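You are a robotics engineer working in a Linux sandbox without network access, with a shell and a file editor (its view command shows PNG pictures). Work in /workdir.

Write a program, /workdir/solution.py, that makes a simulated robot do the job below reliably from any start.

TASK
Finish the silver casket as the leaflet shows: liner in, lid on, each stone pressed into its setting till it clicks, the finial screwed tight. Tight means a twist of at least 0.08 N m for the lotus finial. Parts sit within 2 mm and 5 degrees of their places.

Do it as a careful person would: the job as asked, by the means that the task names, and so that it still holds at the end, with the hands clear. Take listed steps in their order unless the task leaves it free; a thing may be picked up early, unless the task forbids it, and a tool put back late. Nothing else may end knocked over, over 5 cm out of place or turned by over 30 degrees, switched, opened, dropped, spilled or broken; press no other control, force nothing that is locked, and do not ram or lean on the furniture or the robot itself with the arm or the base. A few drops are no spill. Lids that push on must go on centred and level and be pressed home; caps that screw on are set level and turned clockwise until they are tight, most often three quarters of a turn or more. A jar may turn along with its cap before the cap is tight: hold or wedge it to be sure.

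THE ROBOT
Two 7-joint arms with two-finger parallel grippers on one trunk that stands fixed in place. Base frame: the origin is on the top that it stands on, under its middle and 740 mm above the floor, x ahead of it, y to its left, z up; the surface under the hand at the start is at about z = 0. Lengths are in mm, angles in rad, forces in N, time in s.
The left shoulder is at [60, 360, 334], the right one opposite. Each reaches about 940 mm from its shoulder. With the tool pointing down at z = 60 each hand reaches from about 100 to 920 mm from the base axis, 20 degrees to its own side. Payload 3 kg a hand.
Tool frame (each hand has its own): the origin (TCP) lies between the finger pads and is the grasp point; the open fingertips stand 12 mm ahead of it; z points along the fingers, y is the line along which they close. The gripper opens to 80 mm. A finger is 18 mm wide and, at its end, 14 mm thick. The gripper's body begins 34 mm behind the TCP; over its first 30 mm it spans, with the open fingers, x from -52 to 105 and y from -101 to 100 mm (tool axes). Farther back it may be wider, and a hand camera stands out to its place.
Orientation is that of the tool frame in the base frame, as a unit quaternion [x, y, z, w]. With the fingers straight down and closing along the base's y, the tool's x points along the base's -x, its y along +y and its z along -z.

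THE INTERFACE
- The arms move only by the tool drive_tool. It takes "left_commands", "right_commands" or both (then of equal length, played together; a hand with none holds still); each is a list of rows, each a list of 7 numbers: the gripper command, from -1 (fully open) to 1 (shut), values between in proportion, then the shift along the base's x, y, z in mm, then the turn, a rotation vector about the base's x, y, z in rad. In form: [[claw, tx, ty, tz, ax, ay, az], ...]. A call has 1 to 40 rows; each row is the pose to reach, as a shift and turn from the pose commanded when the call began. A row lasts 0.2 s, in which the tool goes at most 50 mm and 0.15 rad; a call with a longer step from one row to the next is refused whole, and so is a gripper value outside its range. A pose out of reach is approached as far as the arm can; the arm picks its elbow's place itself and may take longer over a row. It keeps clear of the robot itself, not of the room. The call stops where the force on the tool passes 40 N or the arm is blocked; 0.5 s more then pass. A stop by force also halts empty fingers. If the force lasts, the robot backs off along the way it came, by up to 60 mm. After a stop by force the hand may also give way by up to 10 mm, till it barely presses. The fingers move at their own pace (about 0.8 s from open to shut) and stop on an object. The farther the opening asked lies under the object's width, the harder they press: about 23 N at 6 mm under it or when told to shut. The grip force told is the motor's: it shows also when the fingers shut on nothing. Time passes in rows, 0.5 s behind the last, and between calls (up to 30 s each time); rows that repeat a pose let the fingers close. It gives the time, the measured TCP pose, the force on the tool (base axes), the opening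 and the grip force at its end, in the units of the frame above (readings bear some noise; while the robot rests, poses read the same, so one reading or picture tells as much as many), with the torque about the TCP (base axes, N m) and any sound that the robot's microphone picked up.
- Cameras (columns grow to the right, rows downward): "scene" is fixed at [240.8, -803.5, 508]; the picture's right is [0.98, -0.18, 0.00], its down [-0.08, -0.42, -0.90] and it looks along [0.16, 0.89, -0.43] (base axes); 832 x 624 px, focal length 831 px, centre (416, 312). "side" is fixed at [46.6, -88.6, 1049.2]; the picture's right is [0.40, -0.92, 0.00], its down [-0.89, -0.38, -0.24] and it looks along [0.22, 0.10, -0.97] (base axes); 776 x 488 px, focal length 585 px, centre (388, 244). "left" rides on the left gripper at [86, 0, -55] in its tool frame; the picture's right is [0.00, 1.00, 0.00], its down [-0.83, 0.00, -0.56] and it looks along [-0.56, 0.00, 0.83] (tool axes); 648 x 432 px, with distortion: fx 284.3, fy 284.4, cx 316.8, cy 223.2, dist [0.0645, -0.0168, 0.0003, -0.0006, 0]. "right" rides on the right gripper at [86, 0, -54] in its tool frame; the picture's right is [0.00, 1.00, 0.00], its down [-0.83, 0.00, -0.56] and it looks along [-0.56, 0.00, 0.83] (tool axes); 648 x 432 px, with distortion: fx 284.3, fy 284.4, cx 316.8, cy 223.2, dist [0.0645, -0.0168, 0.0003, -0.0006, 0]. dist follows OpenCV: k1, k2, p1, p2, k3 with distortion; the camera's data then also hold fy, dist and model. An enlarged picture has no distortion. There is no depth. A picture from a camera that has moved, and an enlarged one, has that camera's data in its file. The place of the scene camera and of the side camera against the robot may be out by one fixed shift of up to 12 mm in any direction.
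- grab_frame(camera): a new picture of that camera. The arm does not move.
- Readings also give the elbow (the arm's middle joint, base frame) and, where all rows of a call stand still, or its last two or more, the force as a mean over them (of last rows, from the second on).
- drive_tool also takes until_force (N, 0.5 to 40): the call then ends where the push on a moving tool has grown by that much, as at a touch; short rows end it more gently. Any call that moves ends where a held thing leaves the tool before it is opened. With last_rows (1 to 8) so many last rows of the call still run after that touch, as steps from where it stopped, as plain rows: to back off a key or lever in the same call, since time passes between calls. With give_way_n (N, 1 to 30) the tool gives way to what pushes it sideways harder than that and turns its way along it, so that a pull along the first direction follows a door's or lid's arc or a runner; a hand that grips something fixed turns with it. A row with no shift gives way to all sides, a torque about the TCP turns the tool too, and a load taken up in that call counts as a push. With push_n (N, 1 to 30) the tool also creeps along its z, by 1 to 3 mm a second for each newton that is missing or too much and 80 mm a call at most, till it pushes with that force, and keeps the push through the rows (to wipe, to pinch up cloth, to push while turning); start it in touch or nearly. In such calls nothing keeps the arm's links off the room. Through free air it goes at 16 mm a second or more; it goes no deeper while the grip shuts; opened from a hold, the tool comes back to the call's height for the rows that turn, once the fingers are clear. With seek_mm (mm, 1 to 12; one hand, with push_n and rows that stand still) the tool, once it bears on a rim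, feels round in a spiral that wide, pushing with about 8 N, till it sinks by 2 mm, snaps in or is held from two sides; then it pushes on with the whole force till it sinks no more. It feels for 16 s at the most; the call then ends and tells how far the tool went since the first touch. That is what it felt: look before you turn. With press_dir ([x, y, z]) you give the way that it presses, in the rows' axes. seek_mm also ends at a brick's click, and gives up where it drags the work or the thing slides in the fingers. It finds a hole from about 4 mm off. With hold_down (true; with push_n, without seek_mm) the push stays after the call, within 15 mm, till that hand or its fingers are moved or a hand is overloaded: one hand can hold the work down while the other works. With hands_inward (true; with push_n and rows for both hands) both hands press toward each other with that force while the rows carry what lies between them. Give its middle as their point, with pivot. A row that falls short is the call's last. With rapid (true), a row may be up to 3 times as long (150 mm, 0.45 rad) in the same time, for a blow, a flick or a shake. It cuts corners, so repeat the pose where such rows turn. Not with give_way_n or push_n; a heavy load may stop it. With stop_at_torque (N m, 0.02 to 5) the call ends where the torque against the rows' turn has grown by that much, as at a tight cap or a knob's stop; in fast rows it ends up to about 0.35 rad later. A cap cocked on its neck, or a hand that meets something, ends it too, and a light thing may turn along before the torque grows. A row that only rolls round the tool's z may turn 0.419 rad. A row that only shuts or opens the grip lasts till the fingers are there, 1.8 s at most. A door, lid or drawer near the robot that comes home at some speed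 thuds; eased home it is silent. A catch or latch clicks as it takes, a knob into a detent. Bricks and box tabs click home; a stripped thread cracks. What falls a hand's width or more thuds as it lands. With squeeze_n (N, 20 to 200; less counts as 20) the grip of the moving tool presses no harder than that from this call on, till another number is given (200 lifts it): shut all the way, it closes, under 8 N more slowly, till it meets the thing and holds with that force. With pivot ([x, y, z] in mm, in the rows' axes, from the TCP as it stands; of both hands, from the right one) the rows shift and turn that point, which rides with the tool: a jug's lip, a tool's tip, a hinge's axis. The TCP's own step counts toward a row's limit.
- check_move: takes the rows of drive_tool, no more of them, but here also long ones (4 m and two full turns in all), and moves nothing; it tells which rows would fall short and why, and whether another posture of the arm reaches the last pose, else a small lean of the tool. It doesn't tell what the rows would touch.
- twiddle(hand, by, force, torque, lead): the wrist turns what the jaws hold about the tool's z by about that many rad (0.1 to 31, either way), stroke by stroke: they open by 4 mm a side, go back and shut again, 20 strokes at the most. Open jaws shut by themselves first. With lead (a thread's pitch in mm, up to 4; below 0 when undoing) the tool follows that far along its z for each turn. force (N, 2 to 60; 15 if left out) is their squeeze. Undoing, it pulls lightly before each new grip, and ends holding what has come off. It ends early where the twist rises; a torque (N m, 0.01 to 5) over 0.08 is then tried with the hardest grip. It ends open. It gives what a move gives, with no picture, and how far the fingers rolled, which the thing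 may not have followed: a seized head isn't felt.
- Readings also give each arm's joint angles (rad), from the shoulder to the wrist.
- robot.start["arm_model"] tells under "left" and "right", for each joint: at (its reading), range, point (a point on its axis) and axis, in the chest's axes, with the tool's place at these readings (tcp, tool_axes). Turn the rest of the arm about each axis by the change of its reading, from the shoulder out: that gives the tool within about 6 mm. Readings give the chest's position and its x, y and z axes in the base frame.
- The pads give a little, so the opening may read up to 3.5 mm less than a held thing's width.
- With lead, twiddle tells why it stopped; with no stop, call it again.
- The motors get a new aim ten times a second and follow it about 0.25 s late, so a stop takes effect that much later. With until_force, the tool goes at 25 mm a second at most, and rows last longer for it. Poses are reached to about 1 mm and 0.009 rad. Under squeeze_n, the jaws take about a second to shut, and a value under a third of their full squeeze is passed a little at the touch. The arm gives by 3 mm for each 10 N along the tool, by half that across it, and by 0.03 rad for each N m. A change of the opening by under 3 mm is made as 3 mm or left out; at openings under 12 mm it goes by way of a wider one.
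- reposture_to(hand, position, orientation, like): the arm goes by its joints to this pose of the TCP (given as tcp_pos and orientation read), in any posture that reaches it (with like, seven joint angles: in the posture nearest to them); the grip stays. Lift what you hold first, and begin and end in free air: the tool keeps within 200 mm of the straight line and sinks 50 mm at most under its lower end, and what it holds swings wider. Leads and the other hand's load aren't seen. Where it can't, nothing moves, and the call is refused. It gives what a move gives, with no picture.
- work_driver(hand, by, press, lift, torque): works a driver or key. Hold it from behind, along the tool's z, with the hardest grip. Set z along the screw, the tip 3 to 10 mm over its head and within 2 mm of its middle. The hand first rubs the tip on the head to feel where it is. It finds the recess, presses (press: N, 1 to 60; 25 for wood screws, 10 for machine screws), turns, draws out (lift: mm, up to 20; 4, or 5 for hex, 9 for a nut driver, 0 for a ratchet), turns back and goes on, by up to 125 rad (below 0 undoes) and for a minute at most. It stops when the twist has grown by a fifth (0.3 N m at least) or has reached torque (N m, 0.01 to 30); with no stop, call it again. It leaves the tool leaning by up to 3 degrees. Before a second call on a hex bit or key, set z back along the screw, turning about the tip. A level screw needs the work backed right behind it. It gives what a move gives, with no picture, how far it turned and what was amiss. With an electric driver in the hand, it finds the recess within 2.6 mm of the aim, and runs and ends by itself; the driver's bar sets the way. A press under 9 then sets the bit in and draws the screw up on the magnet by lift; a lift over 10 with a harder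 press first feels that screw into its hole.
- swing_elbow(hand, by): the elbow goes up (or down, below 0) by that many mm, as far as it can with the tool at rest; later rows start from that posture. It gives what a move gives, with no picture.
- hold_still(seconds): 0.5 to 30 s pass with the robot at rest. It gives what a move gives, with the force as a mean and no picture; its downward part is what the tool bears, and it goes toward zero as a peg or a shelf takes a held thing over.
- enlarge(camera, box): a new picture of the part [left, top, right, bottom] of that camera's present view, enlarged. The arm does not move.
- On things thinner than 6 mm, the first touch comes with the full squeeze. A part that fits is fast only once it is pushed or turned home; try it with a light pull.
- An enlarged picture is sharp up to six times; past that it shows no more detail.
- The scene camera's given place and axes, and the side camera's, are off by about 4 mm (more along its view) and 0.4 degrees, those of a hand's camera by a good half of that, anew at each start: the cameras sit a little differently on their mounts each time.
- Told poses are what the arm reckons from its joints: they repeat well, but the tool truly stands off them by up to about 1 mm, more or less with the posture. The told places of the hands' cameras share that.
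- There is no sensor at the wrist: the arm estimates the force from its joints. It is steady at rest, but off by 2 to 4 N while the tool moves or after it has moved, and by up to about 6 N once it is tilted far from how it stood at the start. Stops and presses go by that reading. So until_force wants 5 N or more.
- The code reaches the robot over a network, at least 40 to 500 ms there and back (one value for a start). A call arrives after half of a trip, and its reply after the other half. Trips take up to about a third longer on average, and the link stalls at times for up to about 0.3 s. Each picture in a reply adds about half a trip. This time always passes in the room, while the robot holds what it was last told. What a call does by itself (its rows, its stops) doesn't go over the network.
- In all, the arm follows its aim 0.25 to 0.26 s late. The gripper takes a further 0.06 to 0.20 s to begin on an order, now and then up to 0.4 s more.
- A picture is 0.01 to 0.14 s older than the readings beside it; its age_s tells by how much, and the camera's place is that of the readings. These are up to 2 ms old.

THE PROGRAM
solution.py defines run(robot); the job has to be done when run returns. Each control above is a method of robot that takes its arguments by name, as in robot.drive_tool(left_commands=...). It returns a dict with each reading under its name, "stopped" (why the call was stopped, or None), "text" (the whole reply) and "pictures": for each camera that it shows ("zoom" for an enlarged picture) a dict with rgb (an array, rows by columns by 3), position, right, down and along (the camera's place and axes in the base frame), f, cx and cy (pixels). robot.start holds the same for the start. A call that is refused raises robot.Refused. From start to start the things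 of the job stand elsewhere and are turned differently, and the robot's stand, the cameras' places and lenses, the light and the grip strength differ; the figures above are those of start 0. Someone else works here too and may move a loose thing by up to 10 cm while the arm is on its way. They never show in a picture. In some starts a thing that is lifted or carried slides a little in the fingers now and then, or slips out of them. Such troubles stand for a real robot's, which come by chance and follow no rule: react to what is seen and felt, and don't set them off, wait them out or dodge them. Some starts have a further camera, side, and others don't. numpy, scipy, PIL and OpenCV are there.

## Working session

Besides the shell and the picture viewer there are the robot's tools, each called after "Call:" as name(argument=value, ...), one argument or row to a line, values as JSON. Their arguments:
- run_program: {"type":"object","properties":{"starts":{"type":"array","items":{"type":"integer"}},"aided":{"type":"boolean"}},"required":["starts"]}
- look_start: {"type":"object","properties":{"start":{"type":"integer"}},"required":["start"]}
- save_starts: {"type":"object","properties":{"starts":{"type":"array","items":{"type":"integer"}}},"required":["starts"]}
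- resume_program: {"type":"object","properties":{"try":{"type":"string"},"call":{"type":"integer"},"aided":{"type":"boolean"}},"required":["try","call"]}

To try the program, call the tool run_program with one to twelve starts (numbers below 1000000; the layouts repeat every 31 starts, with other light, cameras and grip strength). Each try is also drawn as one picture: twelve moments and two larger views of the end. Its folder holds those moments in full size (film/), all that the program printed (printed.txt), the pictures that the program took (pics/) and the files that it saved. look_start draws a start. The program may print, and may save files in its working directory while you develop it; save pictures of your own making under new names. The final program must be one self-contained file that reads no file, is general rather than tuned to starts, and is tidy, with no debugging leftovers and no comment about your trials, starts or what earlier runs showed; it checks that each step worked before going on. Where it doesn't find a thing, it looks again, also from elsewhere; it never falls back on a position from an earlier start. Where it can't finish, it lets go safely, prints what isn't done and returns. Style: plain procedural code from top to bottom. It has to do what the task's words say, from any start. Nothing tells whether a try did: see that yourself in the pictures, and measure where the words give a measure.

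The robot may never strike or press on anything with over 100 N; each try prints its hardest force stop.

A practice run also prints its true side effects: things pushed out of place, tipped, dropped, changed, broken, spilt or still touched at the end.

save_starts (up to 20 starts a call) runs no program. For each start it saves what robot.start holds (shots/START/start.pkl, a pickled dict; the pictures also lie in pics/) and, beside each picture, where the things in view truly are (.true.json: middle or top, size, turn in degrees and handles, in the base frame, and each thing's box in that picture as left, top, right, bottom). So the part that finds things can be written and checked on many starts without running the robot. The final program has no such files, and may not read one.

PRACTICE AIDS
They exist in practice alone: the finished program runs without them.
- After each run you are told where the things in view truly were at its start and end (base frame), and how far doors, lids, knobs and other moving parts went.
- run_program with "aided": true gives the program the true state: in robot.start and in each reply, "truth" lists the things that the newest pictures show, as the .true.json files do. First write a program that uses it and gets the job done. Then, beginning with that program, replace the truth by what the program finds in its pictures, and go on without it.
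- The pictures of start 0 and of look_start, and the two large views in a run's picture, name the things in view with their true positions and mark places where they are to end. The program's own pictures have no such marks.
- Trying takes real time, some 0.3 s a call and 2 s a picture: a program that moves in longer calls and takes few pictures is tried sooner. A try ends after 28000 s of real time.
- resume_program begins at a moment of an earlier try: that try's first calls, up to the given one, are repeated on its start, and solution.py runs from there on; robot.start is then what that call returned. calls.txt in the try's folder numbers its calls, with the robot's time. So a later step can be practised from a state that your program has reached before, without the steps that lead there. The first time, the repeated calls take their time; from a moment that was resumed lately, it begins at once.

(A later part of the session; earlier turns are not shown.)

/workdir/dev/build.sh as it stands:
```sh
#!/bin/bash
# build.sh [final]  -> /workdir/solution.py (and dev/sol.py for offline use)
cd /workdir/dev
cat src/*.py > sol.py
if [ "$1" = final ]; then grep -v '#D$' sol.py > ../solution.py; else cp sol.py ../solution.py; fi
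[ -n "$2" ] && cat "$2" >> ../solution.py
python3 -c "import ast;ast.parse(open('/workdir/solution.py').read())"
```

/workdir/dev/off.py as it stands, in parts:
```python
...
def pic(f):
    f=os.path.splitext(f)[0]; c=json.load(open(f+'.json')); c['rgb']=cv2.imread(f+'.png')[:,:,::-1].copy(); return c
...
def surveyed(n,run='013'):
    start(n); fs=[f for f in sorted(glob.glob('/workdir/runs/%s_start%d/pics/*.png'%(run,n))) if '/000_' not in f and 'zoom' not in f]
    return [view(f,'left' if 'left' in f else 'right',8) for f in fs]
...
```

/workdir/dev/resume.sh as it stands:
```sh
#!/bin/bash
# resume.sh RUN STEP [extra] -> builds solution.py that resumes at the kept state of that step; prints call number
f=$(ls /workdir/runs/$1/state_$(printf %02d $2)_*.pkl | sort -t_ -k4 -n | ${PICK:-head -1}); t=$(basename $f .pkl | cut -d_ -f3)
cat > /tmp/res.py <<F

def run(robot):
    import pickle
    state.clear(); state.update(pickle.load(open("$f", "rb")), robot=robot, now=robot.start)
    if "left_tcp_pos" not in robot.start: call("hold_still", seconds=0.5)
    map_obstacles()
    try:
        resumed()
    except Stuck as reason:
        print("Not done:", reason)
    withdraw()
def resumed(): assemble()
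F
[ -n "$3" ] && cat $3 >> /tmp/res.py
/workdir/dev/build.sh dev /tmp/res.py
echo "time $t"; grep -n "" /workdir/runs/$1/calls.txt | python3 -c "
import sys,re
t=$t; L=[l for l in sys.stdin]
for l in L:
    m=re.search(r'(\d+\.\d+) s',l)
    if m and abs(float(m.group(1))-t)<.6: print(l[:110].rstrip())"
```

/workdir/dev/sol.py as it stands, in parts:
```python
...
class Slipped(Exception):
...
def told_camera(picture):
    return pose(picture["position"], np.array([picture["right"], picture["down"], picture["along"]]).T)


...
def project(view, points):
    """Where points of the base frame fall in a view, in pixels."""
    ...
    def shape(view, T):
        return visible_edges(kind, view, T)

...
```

Call:
resume_program(
  try="056_start87",
  call=149,
  aided=true,
)

```text
start 87: the program ran to its end; ended at 568 s after 186 calls; force stops 0; side effects: none; picture: runs/062_start87/film.png
truly, at the start (base frame, mm): velvet liner middle [401.0, 204.0, 14.0], turned -93.0 degrees; casket lid middle [322.0, 333.0, 16.0], turned 180.0 degrees; oval turquoise middle [213.0, 290.0, 6.0], turned -113.0 degrees; oval turquoise middle [424.0, 95.0, 6.0], turned -167.0 degrees; square amethyst middle [360.0, 113.0, 5.0], turned 155.0 degrees; square amethyst middle [93.0, -113.0, 5.0], turned 81.0 degrees; round garnet middle [150.0, 130.0, 5.0], turned -116.0 degrees; round garnet middle [354.0, 80.0, 5.0], turned 33.0 degrees; round garnet middle [352.0, -138.0, 5.0], turned -96.0 degrees; lotus finial middle [240.0, -96.0, 19.0], turned 165.0 degrees; leaflet middle [583.0, 240.0, 133.0], turned -91.0 degrees; sorting board middle [283.0, -25.0, 4.0], turned -90.0 degrees; hand file middle [309.0, 684.0, 8.0], turned 8.0 degrees; silver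 casket middle [263.0, 160.0, 32.0], turned -90.0 degrees; leaflet middle [594.0, 830.0, 133.0], turned -90.0 degrees
truly, at the end (base frame, mm): casket lid middle [264.0, 160.0, 62.0], turned 90.0 degrees; oval turquoise middle [264.0, 191.0, 62.0], turned -86.0 degrees; oval turquoise middle [264.0, 129.0, 62.0], turned -94.0 degrees; square amethyst middle [360.0, 113.0, 5.0], turned 155.0 degrees; square amethyst middle [93.0, -113.0, 5.0], turned 81.0 degrees; round garnet middle [150.0, 130.0, 5.0], turned -116.0 degrees; round garnet middle [354.0, 80.0, 5.0], turned 33.0 degrees; round garnet middle [352.0, -138.0, 5.0], turned -96.0 degrees; lotus finial middle [240.0, -96.0, 19.0], turned 165.0 degrees; silver casket middle [264.0, 161.0, 32.0], turned -90.0 degrees; sorting board middle [283.0, -25.0, 4.0], turned -90.0 degrees; leaflet middle [583.0, 240.0, 133.0], turned -91.0 degrees; file tray middle [130.0, 790.0, 7.0], turned -90.0 degrees; hand file middle [309.0, 684.0, 8.0], turned 8.0 degrees
offset 5
in mouth: [(63, 4, 0)]
shut: [(63, 4, 0)] -0: [(63, 4, 0)] 2: [(63, 4, 0)] 5: [(63, 4, 0)] 7: [(63, 4, 0)] 8: [(63, 4, 1)] 8: [(63, 4, 1)] 10: [(63, 4, 1)] 13: [(63, 4, 2)] 15: [(62, 4, 0)]
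pressed: [(62, 4, 0)] True
offset -5
in mouth: [(63, -5, 0)]
shut: [(63, -4, 0)] 1: [(63, -4, 0)] 2: [(63, -4, 0)] 4: [(63, -4, 2)] 7: [(63, -4, 1)] 7: [(63, -4, 1)] 9: [(63, -4, 2)] 11: [(63, -4, 2)] 14: [(62, -4, 3)] 15: [(62, -4, 1)]
pressed: [(62, -4, 0)] True
```

```bash
cd /workdir; sed -i 's/^OFFS = .*/OFFS = [6.5, -7]/' dev/x13.py; dev/resume.sh 056_start87 2 /workdir/dev/x13.py
```

```text
time 278.00
149:149 278.0 s drive_tool
150:150 278.4 s enlarge
```

Call:
resume_program(
  try="056_start87",
  call=149,
  aided=true,
)

```text
start 87: the program ran to its end; ended at 742 s after 293 calls; force stops 0; side effects: none; picture: runs/063_start87/film.png
truly, at the start (base frame, mm): velvet liner middle [401.0, 204.0, 14.0], turned -93.0 degrees; casket lid middle [322.0, 333.0, 16.0], turned 180.0 degrees; oval turquoise middle [213.0, 290.0, 6.0], turned -113.0 degrees; oval turquoise middle [424.0, 95.0, 6.0], turned -167.0 degrees; square amethyst middle [360.0, 113.0, 5.0], turned 155.0 degrees; square amethyst middle [93.0, -113.0, 5.0], turned 81.0 degrees; round garnet middle [150.0, 130.0, 5.0], turned -116.0 degrees; round garnet middle [354.0, 80.0, 5.0], turned 33.0 degrees; round garnet middle [352.0, -138.0, 5.0], turned -96.0 degrees; lotus finial middle [240.0, -96.0, 19.0], turned 165.0 degrees; leaflet middle [583.0, 240.0, 133.0], turned -91.0 degrees; sorting board middle [283.0, -25.0, 4.0], turned -90.0 degrees; hand file middle [309.0, 684.0, 8.0], turned 8.0 degrees; silver casket middle [263.0, 160.0, 32.0], turned -90.0 degrees; leaflet middle [594.0, 830.0, 133.0], turned -90.0 degrees
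truly, at the end (base frame, mm): casket lid middle [264.0, 159.0, 62.0], turned 90.0 degrees; oval turquoise middle [264.0, 190.0, 62.0], turned -86.0 degrees; oval turquoise middle [264.0, 128.0, 62.0], turned 90.0 degrees; square amethyst middle [360.0, 113.0, 5.0], turned 155.0 degrees; square amethyst middle [93.0, -113.0, 5.0], turned 81.0 degrees; round garnet middle [150.0, 130.0, 5.0], turned -116.0 degrees; round garnet middle [354.0, 80.0, 5.0], turned 33.0 degrees; round garnet middle [352.0, -138.0, 5.0], turned -96.0 degrees; lotus finial middle [240.0, -96.0, 19.0], turned 165.0 degrees; silver casket middle [264.0, 160.0, 32.0], turned -90.0 degrees; sorting board middle [283.0, -25.0, 4.0], turned -90.0 degrees; leaflet middle [583.0, 240.0, 133.0], turned -91.0 degrees; file tray middle [130.0, 790.0, 7.0], turned -90.0 degrees; hand file middle [309.0, 684.0, 8.0], turned 8.0 degrees
offset 6.5
in mouth: [(63, 5, 0)]
shut: [(63, 5, 0)] -0: [(63, 5, 0)] 1: [(63, 5, 0)] 4: [(63, 5, 1)] 6: [(63, 5, 1)] 6: [(63, 5, 1)] 8: [(63, 5, 1)] 10: [(63, 4, 1)] 12: [(63, 4, 1)] 14: [(62, 4, 2)] 15: [(62, 4, 0)]
pressed: [(62, 4, 0)] True
offset -7
in mouth: [(63, -7, 1)]
shut: [(63, -6, 0)] -0: [(63, -6, 0)] 2: [(63, -5, 0)] 4: [(63, -5, 0)] 7: [(63, -5, 1)] 9: [(63, -5, 1)] 11: [(63, -5, 1)] 15: [(62, -5, 2)] 14: [(62, -5, 3)] 18: [(62, -4, 4)]
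pressed: [(63, -1, 0)] False
offset 0
in mouth: [(63, 0, 0)]
shut: [(63, 0, 0)] 1: [(63, 0, 0)] 3: [(63, 0, 0)] 5: [(63, 0, 1)] 7: [(63, 0, 1)] 10: [(63, 0, 1)] 11: [(63, 0, 2)] 12: [(63, 0, 2)] 13: [(62, 0, 2)] 14: [(62, 0, 0)]
pressed: [(62, 0, 0)] True
```

```bash
cd /workdir; sed -i 's/^OFFS = .*/OFFS = [-8, 9]/' dev/x13.py; dev/resume.sh 056_start87 2 /workdir/dev/x13.py
```

```text
time 278.00
149:149 278.0 s drive_tool
150:150 278.4 s enlarge
```

Call:
resume_program(
  try="056_start87",
  call=149,
  aided=true,
)

```text
start 87: the program ran to its end; ended at 608 s after 216 calls; force stops 1, the hardest at 40 N; side effects: none; picture: runs/064_start87/film.png
truly, at the start (base frame, mm): velvet liner middle [401.0, 204.0, 14.0], turned -93.0 degrees; casket lid middle [322.0, 333.0, 16.0], turned 180.0 degrees; oval turquoise middle [213.0, 290.0, 6.0], turned -113.0 degrees; oval turquoise middle [424.0, 95.0, 6.0], turned -167.0 degrees; square amethyst middle [360.0, 113.0, 5.0], turned 155.0 degrees; square amethyst middle [93.0, -113.0, 5.0], turned 81.0 degrees; round garnet middle [150.0, 130.0, 5.0], turned -116.0 degrees; round garnet middle [354.0, 80.0, 5.0], turned 33.0 degrees; round garnet middle [352.0, -138.0, 5.0], turned -96.0 degrees; lotus finial middle [240.0, -96.0, 19.0], turned 165.0 degrees; leaflet middle [583.0, 240.0, 133.0], turned -91.0 degrees; sorting board middle [283.0, -25.0, 4.0], turned -90.0 degrees; hand file middle [309.0, 684.0, 8.0], turned 8.0 degrees; silver casket middle [263.0, 160.0, 32.0], turned -90.0 degrees; leaflet middle [594.0, 830.0, 133.0], turned -90.0 degrees
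truly, at the end (base frame, mm): casket lid middle [263.0, 159.0, 62.0], turned 90.0 degrees; oval turquoise middle [263.0, 190.0, 62.0], turned -94.0 degrees; oval turquoise middle [263.0, 128.0, 62.0], turned -86.0 degrees; square amethyst middle [360.0, 113.0, 5.0], turned 155.0 degrees; square amethyst middle [93.0, -113.0, 5.0], turned 81.0 degrees; round garnet middle [150.0, 130.0, 5.0], turned -116.0 degrees; round garnet middle [354.0, 80.0, 5.0], turned 33.0 degrees; round garnet middle [352.0, -138.0, 5.0], turned -96.0 degrees; lotus finial middle [240.0, -96.0, 19.0], turned 165.0 degrees; silver casket middle [263.0, 159.0, 32.0], turned -90.0 degrees; sorting board middle [283.0, -25.0, 4.0], turned -90.0 degrees; leaflet middle [583.0, 240.0, 133.0], turned -91.0 degrees; file tray middle [130.0, 790.0, 7.0], turned -90.0 degrees; hand file middle [309.0, 684.0, 8.0], turned 8.0 degrees
offset -8
in mouth: [(63, -8, 0)]
shut: [(63, -7, 1)] 1: [(63, -7, 1)] 3: [(63, -7, 1)] 6: [(63, -7, 0)] 8: [(63, -7, 1)] 10: [(63, -7, 0)] 13: [(63, -7, 1)] 14: [(63, -7, 1)] 16: [(63, -6, 1)] 18: [(63, -6, 1)] 17: [(63, -6, 1)] 19: [(63, -6, 1)] 21: [(63, -6, 0)] 23: [(63, -6, 1)] 24: [(63, -6, 1)] 26: [(63, -6, 1)] 29: [(63, -6, 1)] 30: [(63, -6, 1)] 32: [(63, -6, 1)] 34: [(63, -6, 1)]
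pressed: [(62, -4, 0)] True
offset 9
in mouth: [(63, 9, 0)]
shut: [(63, 5, 0)] -0: [(63, 5, 0)] 2: [(63, 5, 0)] 5: [(63, 5, 0)] 6: [(63, 5, 1)] 9: [(63, 5, 1)] 11: [(63, 5, 1)] 13: [(63, 5, 1)] 15: [(63, 5, 2)] 17: [(63, 5, 2)] 17: [(63, 5, 2)] 19: [(62, 5, 2)] 21: [(62, 5, 2)] 23: [(62, 4, 0)]
pressed: [(62, 4, 0)] True
```

```bash
cd /workdir; dev/build.sh final; cmp solution.py dev/final_060.py && echo same
```

```text
same
```

Call:
run_program(
  starts=[214,215,216,217,218,219,220,221],
)

```text
start 214: the program ran to its end; ended at 2746 s after 1740 calls; force stops 0; side effects: none; picture: runs/065_start214/film.png
truly, at the start (base frame, mm): velvet liner middle [425.0, 551.0, 14.0], turned -83.0 degrees; casket lid middle [101.0, 658.0, 16.0], turned 80.0 degrees; oval turquoise middle [345.0, 195.0, 10.0], turned 154.0 degrees; oval turquoise middle [252.0, 335.0, 14.0], turned 168.0 degrees; square amethyst middle [64.0, 217.0, 5.0], turned -44.0 degrees; square amethyst middle [383.0, 427.0, 5.0], turned 18.0 degrees; round garnet middle [454.0, 464.0, 5.0], turned -174.0 degrees; round garnet middle [417.0, 454.0, 5.0], turned -27.0 degrees; round garnet middle [167.0, 518.0, 5.0], turned 29.0 degrees; round garnet middle [260.0, 136.0, 5.0], turned -163.0 degrees; lotus finial middle [392.0, 156.0, 11.0], turned 21.0 degrees; leaflet middle [564.0, -110.0, 133.0], turned -90.0 degrees; leaflet middle [600.0, 369.0, 133.0], turned -88.0 degrees; teal-stone link middle [353.0, 58.0, 25.0], turned -90.0 degrees; teal-stone link middle [293.0, 58.0, 25.0], turned -90.0 degrees; silver casket middle [263.0, 460.0, 32.0], turned -90.0 degrees
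truly, at the end (base frame, mm): velvet liner middle [263.0, 460.0, 30.0], turned 90.0 degrees; casket lid middle [264.0, 459.0, 62.0], turned -90.0 degrees; oval turquoise middle [264.0, 490.0, 62.0], turned -93.0 degrees; oval turquoise middle [264.0, 428.0, 62.0], turned 91.0 degrees; square amethyst middle [292.0, 459.0, 61.0], turned 1.0 degrees; square amethyst middle [236.0, 459.0, 61.0], turned 0.0 degrees; round garnet middle [544.0, 600.0, 5.0], turned 83.0 degrees; round garnet middle [292.0, 505.0, 61.0], turned -37.0 degrees; round garnet middle [235.0, 413.0, 61.0], turned -48.0 degrees; round garnet middle [234.0, 505.0, 61.0], turned 76.0 degrees; lotus finial middle [392.0, 156.0, 11.0], turned 21.0 degrees; leaflet middle [600.0, 369.0, 133.0], turned -88.0 degrees; leaflet middle [564.0, -110.0, 133.0], turned -90.0 degrees
Stopped: no loose garnet is to be seen. Not done: garnet, finial

start 215: the program ran to its end; ended at 2262 s after 1289 calls; force stops 0; side effects: none; picture: runs/065_start215/film.png
truly, at the start (base frame, mm): velvet liner middle [132.0, 50.0, 14.0], turned -107.0 degrees; casket lid middle [333.0, 319.0, 16.0], turned -84.0 degrees; oval turquoise middle [133.0, 165.0, 6.0], turned 15.0 degrees; oval turquoise middle [239.0, -218.0, 6.0], turned 17.0 degrees; square amethyst middle [367.0, 78.0, 5.0], turned 156.0 degrees; square amethyst middle [90.0, -123.0, 5.0], turned -96.0 degrees; round garnet middle [27.0, -99.0, 5.0], turned -108.0 degrees; round garnet middle [193.0, -149.0, 6.0], turned 58.0 degrees; round garnet middle [357.0, 118.0, 5.0], turned 75.0 degrees; round garnet middle [418.0, -224.0, 5.0], turned -96.0 degrees; lotus finial middle [293.0, 208.0, 11.0], turned 65.0 degrees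; leaflet middle [570.0, 47.0, 133.0], turned -74.0 degrees; leaflet middle [594.0, 730.0, 133.0], turned -90.0 degrees; sorting board middle [301.0, -135.0, 4.0], turned -97.0 degrees; silver casket middle [263.0, 60.0, 32.0], turned -90.0 degrees; hand file middle [309.0, 584.0, 8.0], turned 8.0 degrees
truly, at the end (base frame, mm): velvet liner middle [264.0, 61.0, 30.0], turned -90.0 degrees; casket lid middle [264.0, 60.0, 62.0], turned -89.0 degrees; oval turquoise middle [263.0, 91.0, 62.0], turned -90.0 degrees; oval turquoise middle [264.0, 29.0, 62.0], turned 92.0 degrees; square amethyst middle [292.0, 60.0, 61.0], turned -179.0 degrees; square amethyst middle [236.0, 60.0, 61.0], turned -179.0 degrees; round garnet middle [234.0, 106.0, 61.0], turned -35.0 degrees; round garnet middle [292.0, 106.0, 61.0], turned 167.0 degrees; round garnet middle [293.0, 14.0, 61.0], turned 35.0 degrees; round garnet middle [235.0, 14.0, 61.0], turned -157.0 degrees; lotus finial middle [264.0, 60.0, 87.0], turned 25.0 degrees; teal-stone link middle [353.0, -342.0, 25.0], turned -90.0 degrees; leaflet middle [564.0, -510.0, 133.0], turned -90.0 degrees; teal-stone link middle [293.0, -342.0, 25.0], turned -90.0 degrees

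start 216: the program ran to its end; ended at 2070 s after 1241 calls; force stops 0; side effects: none; picture: runs/065_start216/film.png
truly, at the start (base frame, mm): velvet liner middle [215.0, 178.0, 14.0], turned 164.0 degrees; casket lid middle [207.0, 346.0, 16.0], turned 133.0 degrees; oval turquoise middle [92.0, 14.0, 6.0], turned 86.0 degrees; oval turquoise middle [160.0, -287.0, 6.0], turned 123.0 degrees; square amethyst middle [259.0, -126.0, 13.0], turned 39.0 degrees; square amethyst middle [175.0, -116.0, 13.0], turned 147.0 degrees; round garnet middle [218.0, -321.0, 5.0], turned 58.0 degrees; round garnet middle [320.0, -40.0, 5.0], turned -165.0 degrees; round garnet middle [250.0, -270.0, 5.0], turned -28.0 degrees; round garnet middle [124.0, 114.0, 5.0], turned -23.0 degrees; lotus finial middle [260.0, -316.0, 11.0], turned 80.0 degrees; leaflet middle [466.0, -50.0, 133.0], turned -96.0 degrees; leaflet middle [514.0, -560.0, 133.0], turned -90.0 degrees; teal-stone link middle [303.0, -392.0, 25.0], turned -90.0 degrees; teal-stone link middle [243.0, -392.0, 25.0], turned -90.0 degrees; link rest middle [240.0, -392.0, 7.0], turned -90.0 degrees
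truly, at the end (base frame, mm): velvet liner middle [214.0, 10.0, 30.0], turned -90.0 degrees; casket lid middle [213.0, 10.0, 62.0], turned 91.0 degrees; oval turquoise middle [214.0, -21.0, 62.0], turned 91.0 degrees; square amethyst middle [241.0, 11.0, 61.0], turned 91.0 degrees; square amethyst middle [185.0, 10.0, 61.0], turned -89.0 degrees; round garnet middle [185.0, -36.0, 61.0], turned -119.0 degrees; round garnet middle [242.0, 57.0, 61.0], turned 11.0 degrees; round garnet middle [243.0, -35.0, 61.0], turned 61.0 degrees; round garnet middle [184.0, 56.0, 61.0], turned -40.0 degrees; lotus finial middle [213.0, 10.0, 87.0], turned 62.0 degrees; leaflet middle [466.0, -50.0, 133.0], turned -96.0 degrees; teal-stone link middle [303.0, -392.0, 25.0], turned -90.0 degrees; leaflet middle [514.0, -560.0, 133.0], turned -90.0 degrees

start 217: the program ran to its end; ended at 1661 s after 945 calls; force stops 0; side effects: none; picture: runs/065_start217/film.png
truly, at the start (base frame, mm): velvet liner middle [398.0, 269.0, 14.0], turned -57.0 degrees; casket lid middle [68.0, 142.0, 16.0], turned 178.0 degrees; oval turquoise middle [261.0, -146.0, 14.0], turned -81.0 degrees; oval turquoise middle [335.0, -256.0, 5.0], turned -69.0 degrees; square amethyst middle [92.0, -72.0, 5.0], turned -76.0 degrees; square amethyst middle [365.0, -55.0, 5.0], turned -150.0 degrees; round garnet middle [411.0, 11.0, 5.0], turned 170.0 degrees; round garnet middle [370.0, -3.0, 5.0], turned 136.0 degrees; round garnet middle [154.0, 54.0, 5.0], turned 59.0 degrees; round garnet middle [176.0, -38.0, 5.0], turned 106.0 degrees; lotus finial middle [138.0, -94.0, 11.0], turned 11.0 degrees; leaflet middle [583.0, -43.0, 133.0], turned -84.0 degrees;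 sorting board middle [295.0, -161.0, 4.0], turned -90.0 degrees; silver casket middle [263.0, 10.0, 32.0], turned -90.0 degrees; teal-stone link middle [353.0, -392.0, 25.0], turned -90.0 degrees; teal-stone link middle [293.0, -392.0, 25.0], turned -90.0 degrees
truly, at the end (base frame, mm): velvet liner middle [263.0, 9.0, 30.0], turned 90.0 degrees; casket lid middle [263.0, 9.0, 62.0], turned -89.0 degrees; oval turquoise middle [263.0, -22.0, 62.0], turned -90.0 degrees; oval turquoise middle [263.0, 40.0, 62.0], turned 91.0 degrees; square amethyst middle [235.0, 9.0, 61.0], turned -89.0 degrees; square amethyst middle [291.0, 10.0, 61.0], turned -89.0 degrees; round garnet middle [291.0, 56.0, 61.0], turned -57.0 degrees; round garnet middle [293.0, -36.0, 61.0], turned 91.0 degrees; round garnet middle [233.0, 55.0, 61.0], turned -113.0 degrees; round garnet middle [235.0, -37.0, 61.0], turned 144.0 degrees; lotus finial middle [263.0, 9.0, 87.0], turned 138.0 degrees; teal-stone link middle [353.0, -392.0, 25.0], turned -90.0 degrees; teal-stone link middle [293.0, -392.0, 25.0], turned -90.0 degrees

start 218: the program ran to its end; ended at 1890 s after 1357 calls; force stops 0; side effects: none; picture: runs/065_start218/film.png
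truly, at the start (base frame, mm): velvet liner middle [119.0, 74.0, 14.0], turned -109.0 degrees; casket lid middle [261.0, 318.0, 16.0], turned 21.0 degrees; oval turquoise middle [225.0, 191.0, 6.0], turned 123.0 degrees; oval turquoise middle [403.0, -29.0, 6.0], turned 19.0 degrees; square amethyst middle [360.0, -12.0, 5.0], turned -127.0 degrees; square amethyst middle [202.0, -249.0, 5.0], turned 152.0 degrees; round garnet middle [171.0, -158.0, 5.0], turned -102.0 degrees; round garnet middle [100.0, -200.0, 5.0], turned -137.0 degrees; round garnet middle [145.0, -34.0, 5.0], turned -135.0 degrees; round garnet middle [275.0, 160.0, 5.0], turned -81.0 degrees; lotus finial middle [122.0, -83.0, 11.0], turned -52.0 degrees; leaflet middle [587.0, 121.0, 133.0], turned -86.0 degrees; leaflet middle [564.0, -510.0, 133.0], turned -90.0 degrees; teal-stone link middle [353.0, -342.0, 25.0], turned -90.0 degrees; sorting board middle [283.0, -125.0, 4.0], turned -90.0 degrees; teal-stone link middle [293.0, -342.0, 25.0], turned -90.0 degrees
truly, at the end (base frame, mm): velvet liner middle [262.0, 61.0, 30.0], turned -90.0 degrees; casket lid middle [262.0, 61.0, 62.0], turned 91.0 degrees; oval turquoise middle [263.0, 30.0, 62.0], turned 91.0 degrees; oval turquoise middle [262.0, 92.0, 62.0], turned 90.0 degrees; square amethyst middle [290.0, 61.0, 61.0], turned -89.0 degrees; square amethyst middle [234.0, 61.0, 61.0], turned -179.0 degrees; round garnet middle [233.0, 107.0, 61.0], turned 160.0 degrees; round garnet middle [292.0, 15.0, 61.0], turned -103.0 degrees; lotus finial middle [262.0, 61.0, 87.0], turned 159.0 degrees; teal-stone link middle [353.0, -342.0, 25.0], turned -90.0 degrees; leaflet middle [587.0, 121.0, 133.0], turned -86.0 degrees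; leaflet middle [564.0, -510.0, 133.0], turned -90.0 degrees; teal-stone link middle [293.0, -342.0, 25.0], turned -90.0 degrees

start 219: the program ran to its end; ended at 1534 s after 988 calls; force stops 0; side effects: none; picture: runs/065_start219/film.png
truly, at the start (base frame, mm): velvet liner middle [376.0, 171.0, 14.0], turned 105.0 degrees; casket lid middle [376.0, 370.0, 16.0], turned -76.0 degrees; oval turquoise middle [86.0, 75.0, 6.0], turned -163.0 degrees; oval turquoise middle [384.0, 31.0, 6.0], turned 135.0 degrees; square amethyst middle [338.0, -108.0, 13.0], turned -100.0 degrees; square amethyst middle [472.0, -191.0, 5.0], turned -96.0 degrees; round garnet middle [86.0, -189.0, 5.0], turned 106.0 degrees; round garnet middle [412.0, -27.0, 5.0], turned -154.0 degrees; round garnet middle [232.0, -145.0, 13.0], turned 75.0 degrees; round garnet middle [141.0, 77.0, 5.0], turned -82.0 degrees; lotus finial middle [265.0, 183.0, 11.0], turned -116.0 degrees; leaflet middle [575.0, 110.0, 133.0], turned -84.0 degrees; teal-stone link middle [353.0, -342.0, 25.0], turned -90.0 degrees; leaflet middle [564.0, -510.0, 133.0], turned -90.0 degrees; teal-stone link middle [293.0, -342.0, 25.0], turned -90.0 degrees; sorting board middle [288.0, -134.0, 4.0], turned -90.0 degrees
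truly, at the end (base frame, mm): velvet liner middle [262.0, 61.0, 30.0], turned -91.0 degrees; casket lid middle [263.0, 60.0, 62.0], turned -90.0 degrees; oval turquoise middle [263.0, 91.0, 62.0], turned 90.0 degrees; oval turquoise middle [263.0, 29.0, 62.0], turned 90.0 degrees; square amethyst middle [291.0, 60.0, 61.0], turned 0.0 degrees; square amethyst middle [235.0, 61.0, 61.0], turned 0.0 degrees; round garnet middle [234.0, 15.0, 61.0], turned -160.0 degrees; round garnet middle [234.0, 107.0, 61.0], turned -170.0 degrees; round garnet middle [292.0, 14.0, 61.0], turned 2.0 degrees; round garnet middle [292.0, 106.0, 61.0], turned 97.0 degrees; lotus finial middle [263.0, 60.0, 87.0], turned 135.0 degrees; teal-stone link middle [353.0, -342.0, 25.0], turned -90.0 degrees; leaflet middle [575.0, 110.0, 133.0], turned -84.0 degrees; leaflet middle [564.0, -510.0, 133.0], turned -90.0 degrees; teal-stone link middle [293.0, -342.0, 25.0], turned -90.0 degrees

start 220: the program ran to its end; ended at 1832 s after 1262 calls; force stops 0; side effects: none; picture: runs/065_start220/film.png
truly, at the start (base frame, mm): velvet liner middle [270.0, 268.0, 14.0], turned -26.0 degrees; casket lid middle [311.0, 413.0, 16.0], turned 83.0 degrees; oval turquoise middle [250.0, -210.0, 6.0], turned -156.0 degrees; oval turquoise middle [309.0, 73.0, 6.0], turned -86.0 degrees; square amethyst middle [352.0, 89.0, 5.0], turned 28.0 degrees; square amethyst middle [60.0, 117.0, 5.0], turned -94.0 degrees; round garnet middle [384.0, 22.0, 5.0], turned 119.0 degrees; round garnet middle [214.0, -202.0, 5.0], turned 44.0 degrees; round garnet middle [80.0, 220.0, 5.0], turned 176.0 degrees; round garnet middle [14.0, -153.0, 5.0], turned -42.0 degrees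; lotus finial middle [359.0, -98.0, 11.0], turned 168.0 degrees; leaflet middle [547.0, 113.0, 133.0], turned -81.0 degrees; silver casket middle [213.0, 110.0, 32.0], turned -90.0 degrees; teal-stone link middle [303.0, -292.0, 25.0], turned -90.0 degrees
truly, at the end (base frame, mm): velvet liner middle [212.0, 109.0, 30.0], turned 90.0 degrees; casket lid middle [212.0, 109.0, 62.0], turned -89.0 degrees; oval turquoise middle [212.0, 140.0, 62.0], turned 91.0 degrees; oval turquoise middle [213.0, 78.0, 62.0], turned 91.0 degrees; square amethyst middle [240.0, 109.0, 61.0], turned -90.0 degrees; square amethyst middle [184.0, 109.0, 61.0], turned -179.0 degrees; round garnet middle [242.0, 63.0, 61.0], turned -118.0 degrees; round garnet middle [241.0, 155.0, 61.0], turned 157.0 degrees; round garnet middle [184.0, 63.0, 61.0], turned -22.0 degrees; round garnet middle [183.0, 155.0, 61.0], turned 167.0 degrees; lotus finial middle [212.0, 109.0, 87.0], turned -64.0 degrees; leaflet middle [514.0, -460.0, 133.0], turned -90.0 degrees; leaflet middle [547.0, 113.0, 133.0], turned -81.0 degrees; teal-stone link middle [303.0, -292.0, 25.0], turned -90.0 degrees; teal-stone link middle [243.0, -292.0, 25.0], turned -90.0 degrees

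start 221: the program ran to its end; ended at 1997 s after 1340 calls; force stops 1, the hardest at 40 N; side effects: none; picture: runs/065_start221/film.png
truly, at the start (base frame, mm): velvet liner middle [161.0, 211.0, 14.0], turned 25.0 degrees; casket lid middle [361.0, 348.0, 16.0], turned 116.0 degrees; oval turquoise middle [334.0, -130.0, 14.0], turned 129.0 degrees; oval turquoise middle [215.0, -94.0, 6.0], turned 83.0 degrees; square amethyst middle [408.0, 58.0, 5.0], turned 54.0 degrees; square amethyst middle [295.0, 199.0, 5.0], turned 18.0 degrees; round garnet middle [312.0, -243.0, 5.0], turned 152.0 degrees; round garnet middle [125.0, -152.0, 5.0], turned 48.0 degrees; round garnet middle [120.0, 77.0, 5.0], turned 167.0 degrees; round garnet middle [81.0, -109.0, 5.0], turned -138.0 degrees; lotus finial middle [153.0, 12.0, 10.0], turned 40.0 degrees; leaflet middle [587.0, 150.0, 133.0], turned -93.0 degrees; sorting board middle [377.0, -125.0, 4.0], turned -90.0 degrees; teal-stone link middle [353.0, -342.0, 25.0], turned -90.0 degrees; teal-stone link middle [293.0, -342.0, 25.0], turned -90.0 degrees; link rest middle [290.0, -342.0, 7.0], turned -90.0 degrees
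truly, at the end (base frame, mm): velvet liner middle [264.0, 60.0, 30.0], turned -90.0 degrees; casket lid middle [263.0, 59.0, 62.0], turned 91.0 degrees; oval turquoise middle [264.0, 28.0, 62.0], turned 90.0 degrees; oval turquoise middle [263.0, 90.0, 62.0], turned -89.0 degrees; square amethyst middle [235.0, 59.0, 61.0], turned 91.0 degrees; square amethyst middle [291.0, 60.0, 61.0], turned 90.0 degrees; round garnet middle [293.0, 14.0, 61.0], turned 37.0 degrees; round garnet middle [235.0, 13.0, 61.0], turned -73.0 degrees; round garnet middle [234.0, 105.0, 61.0], turned 62.0 degrees; round garnet middle [292.0, 106.0, 61.0], turned -35.0 degrees; lotus finial middle [263.0, 59.0, 87.0], turned -148.0 degrees; leaflet middle [587.0, 150.0, 133.0], turned -93.0 degrees; teal-stone link middle [353.0, -342.0, 25.0], turned -90.0 degrees; leaflet middle [564.0, -510.0, 133.0], turned -90.0 degrees; teal-stone link middle [293.0, -342.0, 25.0], turned -90.0 degrees
```

```bash
cd /workdir; cmp solution.py dev/final_060.py && echo same; ls runs/065_start214/pics | wc -l; ls runs/065_start214/pics | grep -v zoom | tail -50 | tr '\n' ' '; tail -5 runs/065_start214/calls.txt
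```

```text
same
494
1785_right.json 1785_right.png 1789_right.json 1789_right.png 1801_left.json 1801_left.png 1805_left.json 1805_left.png 1809_left.json 1809_left.png 1813_left.json 1813_left.png 184_left.json 184_left.png 188_left.json 188_left.png 193_left.json 193_left.png 197_left.json 197_left.png 808_right.json 808_right.png 812_right.json 812_right.png 816_right.json 816_right.png 821_left.json 821_left.png 825_left.json 825_left.png 829_left.json 829_left.png 833_left.json 833_left.png 881_right.json 881_right.png 885_right.json 885_right.png 890_right.json 890_right.png 894_right.json 894_right.png 903_left.json 903_left.png 907_left.json 907_left.png 911_left.json 911_left.png 915_left.json 915_left.png 1715 2731.5 s check_move
1716 2732.8 s drive_tool
1717 2733.1 s grab_frame
1718 2742.2 s reposture_to
1719 2745.5 s reposture_to
```

View /workdir/runs/065_start214/film.png

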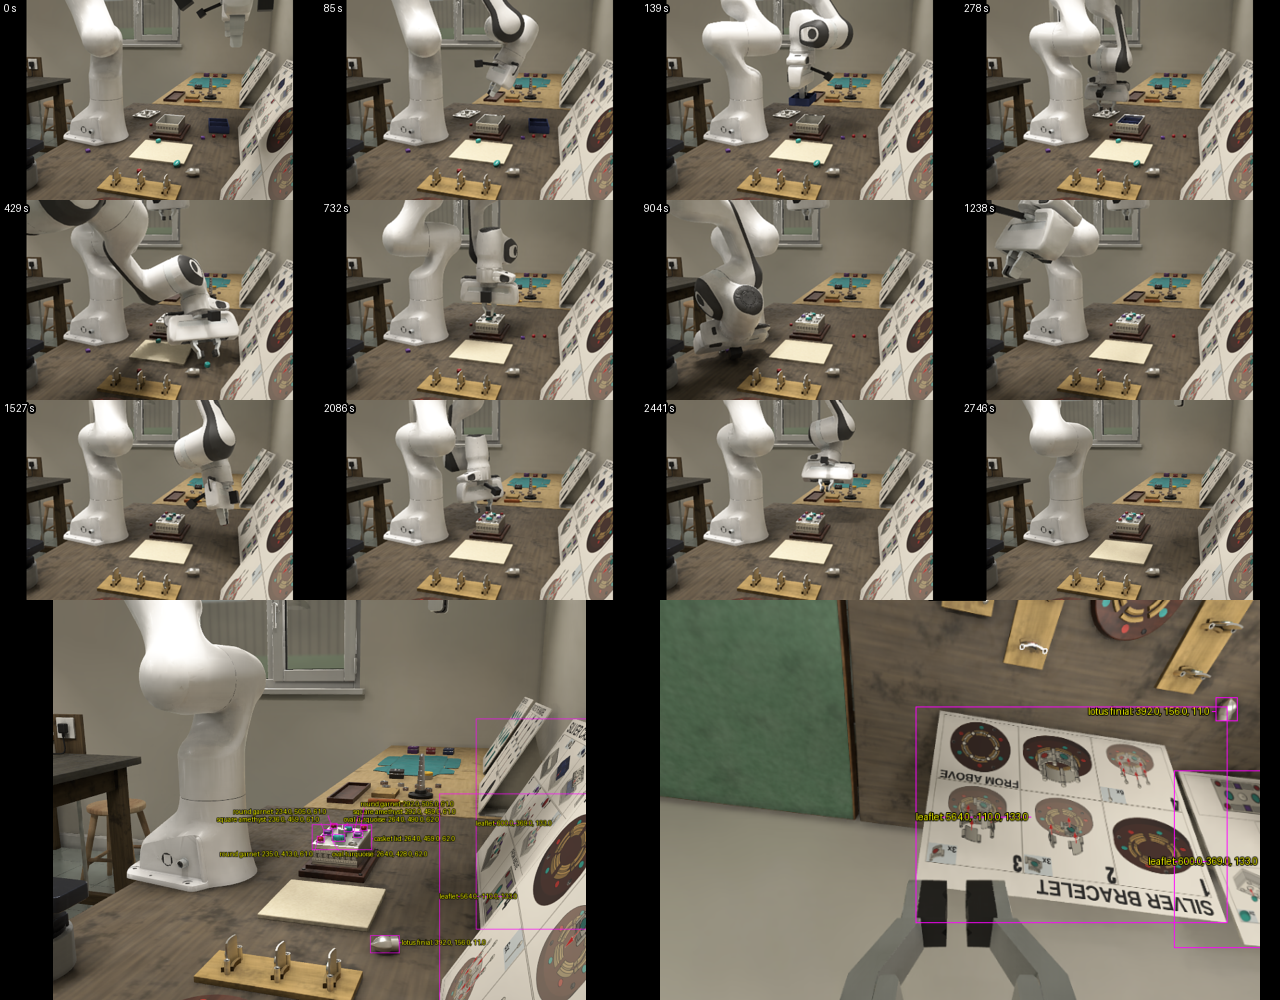

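```bash
cd /workdir/dev; cat > _b.py <<'E'
from off import *
import sys
R='/workdir/runs/065_start214/'
fs=sorted(glob.glob(R+'pics/*.png'),key=lambda f:int(os.path.basename(f).split('_')[0]))
wide=[f for f in fs if 'zoom' not in f]
print([os.path.basename(f)[:-4] for f in wide])
tiles=[]
for f in wide:
    c=pic(f); v=dict(c,camera=told_camera(c))
    u=project(v,np.array([[544,600,5.]]))[0]
    if 0<u[0]<c['rgb'].shape[1] and 0<u[1]<c['rgb'].shape[0] and 'left' in f:
        im=cv2.getRectSubPix(c['rgb'][:,:,::-1].copy(),(70,70),tuple(map(float,u))); im=cv2.resize(im,(210,210),interpolation=cv2.INTER_CUBIC)
        cv2.putText(im,os.path.basename(f)[:-4],(2,12),0,.45,(0,255,255)); tiles.append(im)
tiles+=[0*tiles[0]]*(-len(tiles)%6)
cv2.imwrite('/workdir/v/g214.png',np.vstack([np.hstack(tiles[i:i+6]) for i in range(0,len(tiles),6)]))
E
python3 _b.py; cd ..; python3 - <<'E'
import cv2,numpy as np
ims=[cv2.imread('/workdir/runs/065_start%d/film.png'%s)[600:] for s in (216,218)]
cv2.imwrite('/workdir/v/ends.png',np.vstack(ims))
E
```

```text
['000_scene', '000_left', '000_right', '000_side', '025_right', '033_right', '038_right', '044_left', '049_left', '056_left', '061_left', '161_right', '165_right', '169_right', '174_right', '184_left', '188_left', '193_left', '197_left', '808_right', '812_right', '816_right', '821_left', '825_left', '829_left', '833_left', '881_right', '885_right', '890_right', '894_right', '903_left', '907_left', '911_left', '915_left', '1276_right', '1280_right', '1284_right', '1289_left', '1293_left', '1297_left', '1301_left', '1306_right', '1310_right', '1314_right', '1318_right', '1328_left', '1332_left', '1336_left', '1340_left', '1353_right', '1357_right', '1361_right', '1366_left', '1370_left', '1374_left', '1378_left', '1399_right', '1403_right',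 '1407_right', '1411_right', '1420_left', '1424_left', '1428_left', '1432_left', '1445_right', '1450_right', '1454_right', '1459_left', '1463_left', '1467_left', '1471_left', '1491_right', '1495_right', '1499_right', '1503_right', '1512_left', '1516_left', '1520_left', '1525_left', '1545_right', '1549_right', '1553_right', '1558_left', '1562_left', '1566_left', '1570_left', '1575_right', '1579_right', '1583_right', '1587_right', '1596_left', '1600_left', '1604_left', '1608_left', '1629_right', '1633_right', '1637_right', '1642_left', '1646_left', '1650_left', '1654_left', '1659_right', '1663_right', '1667_right', '1671_right', '1680_left', '1684_left', '1688_left', '1692_left', '1713_right', '1717_right', '1721_right', '1726_left', '1730_left', '1734_left', '1738_left', '1743_right', '1747_right', '1751_right', '1755_right', '1764_left', '1768_left', '1772_left', '1776_left', '1781_right', '1785_right', '1789_right', '1801_left', '1805_left', '1809_left', '1813_left']
```

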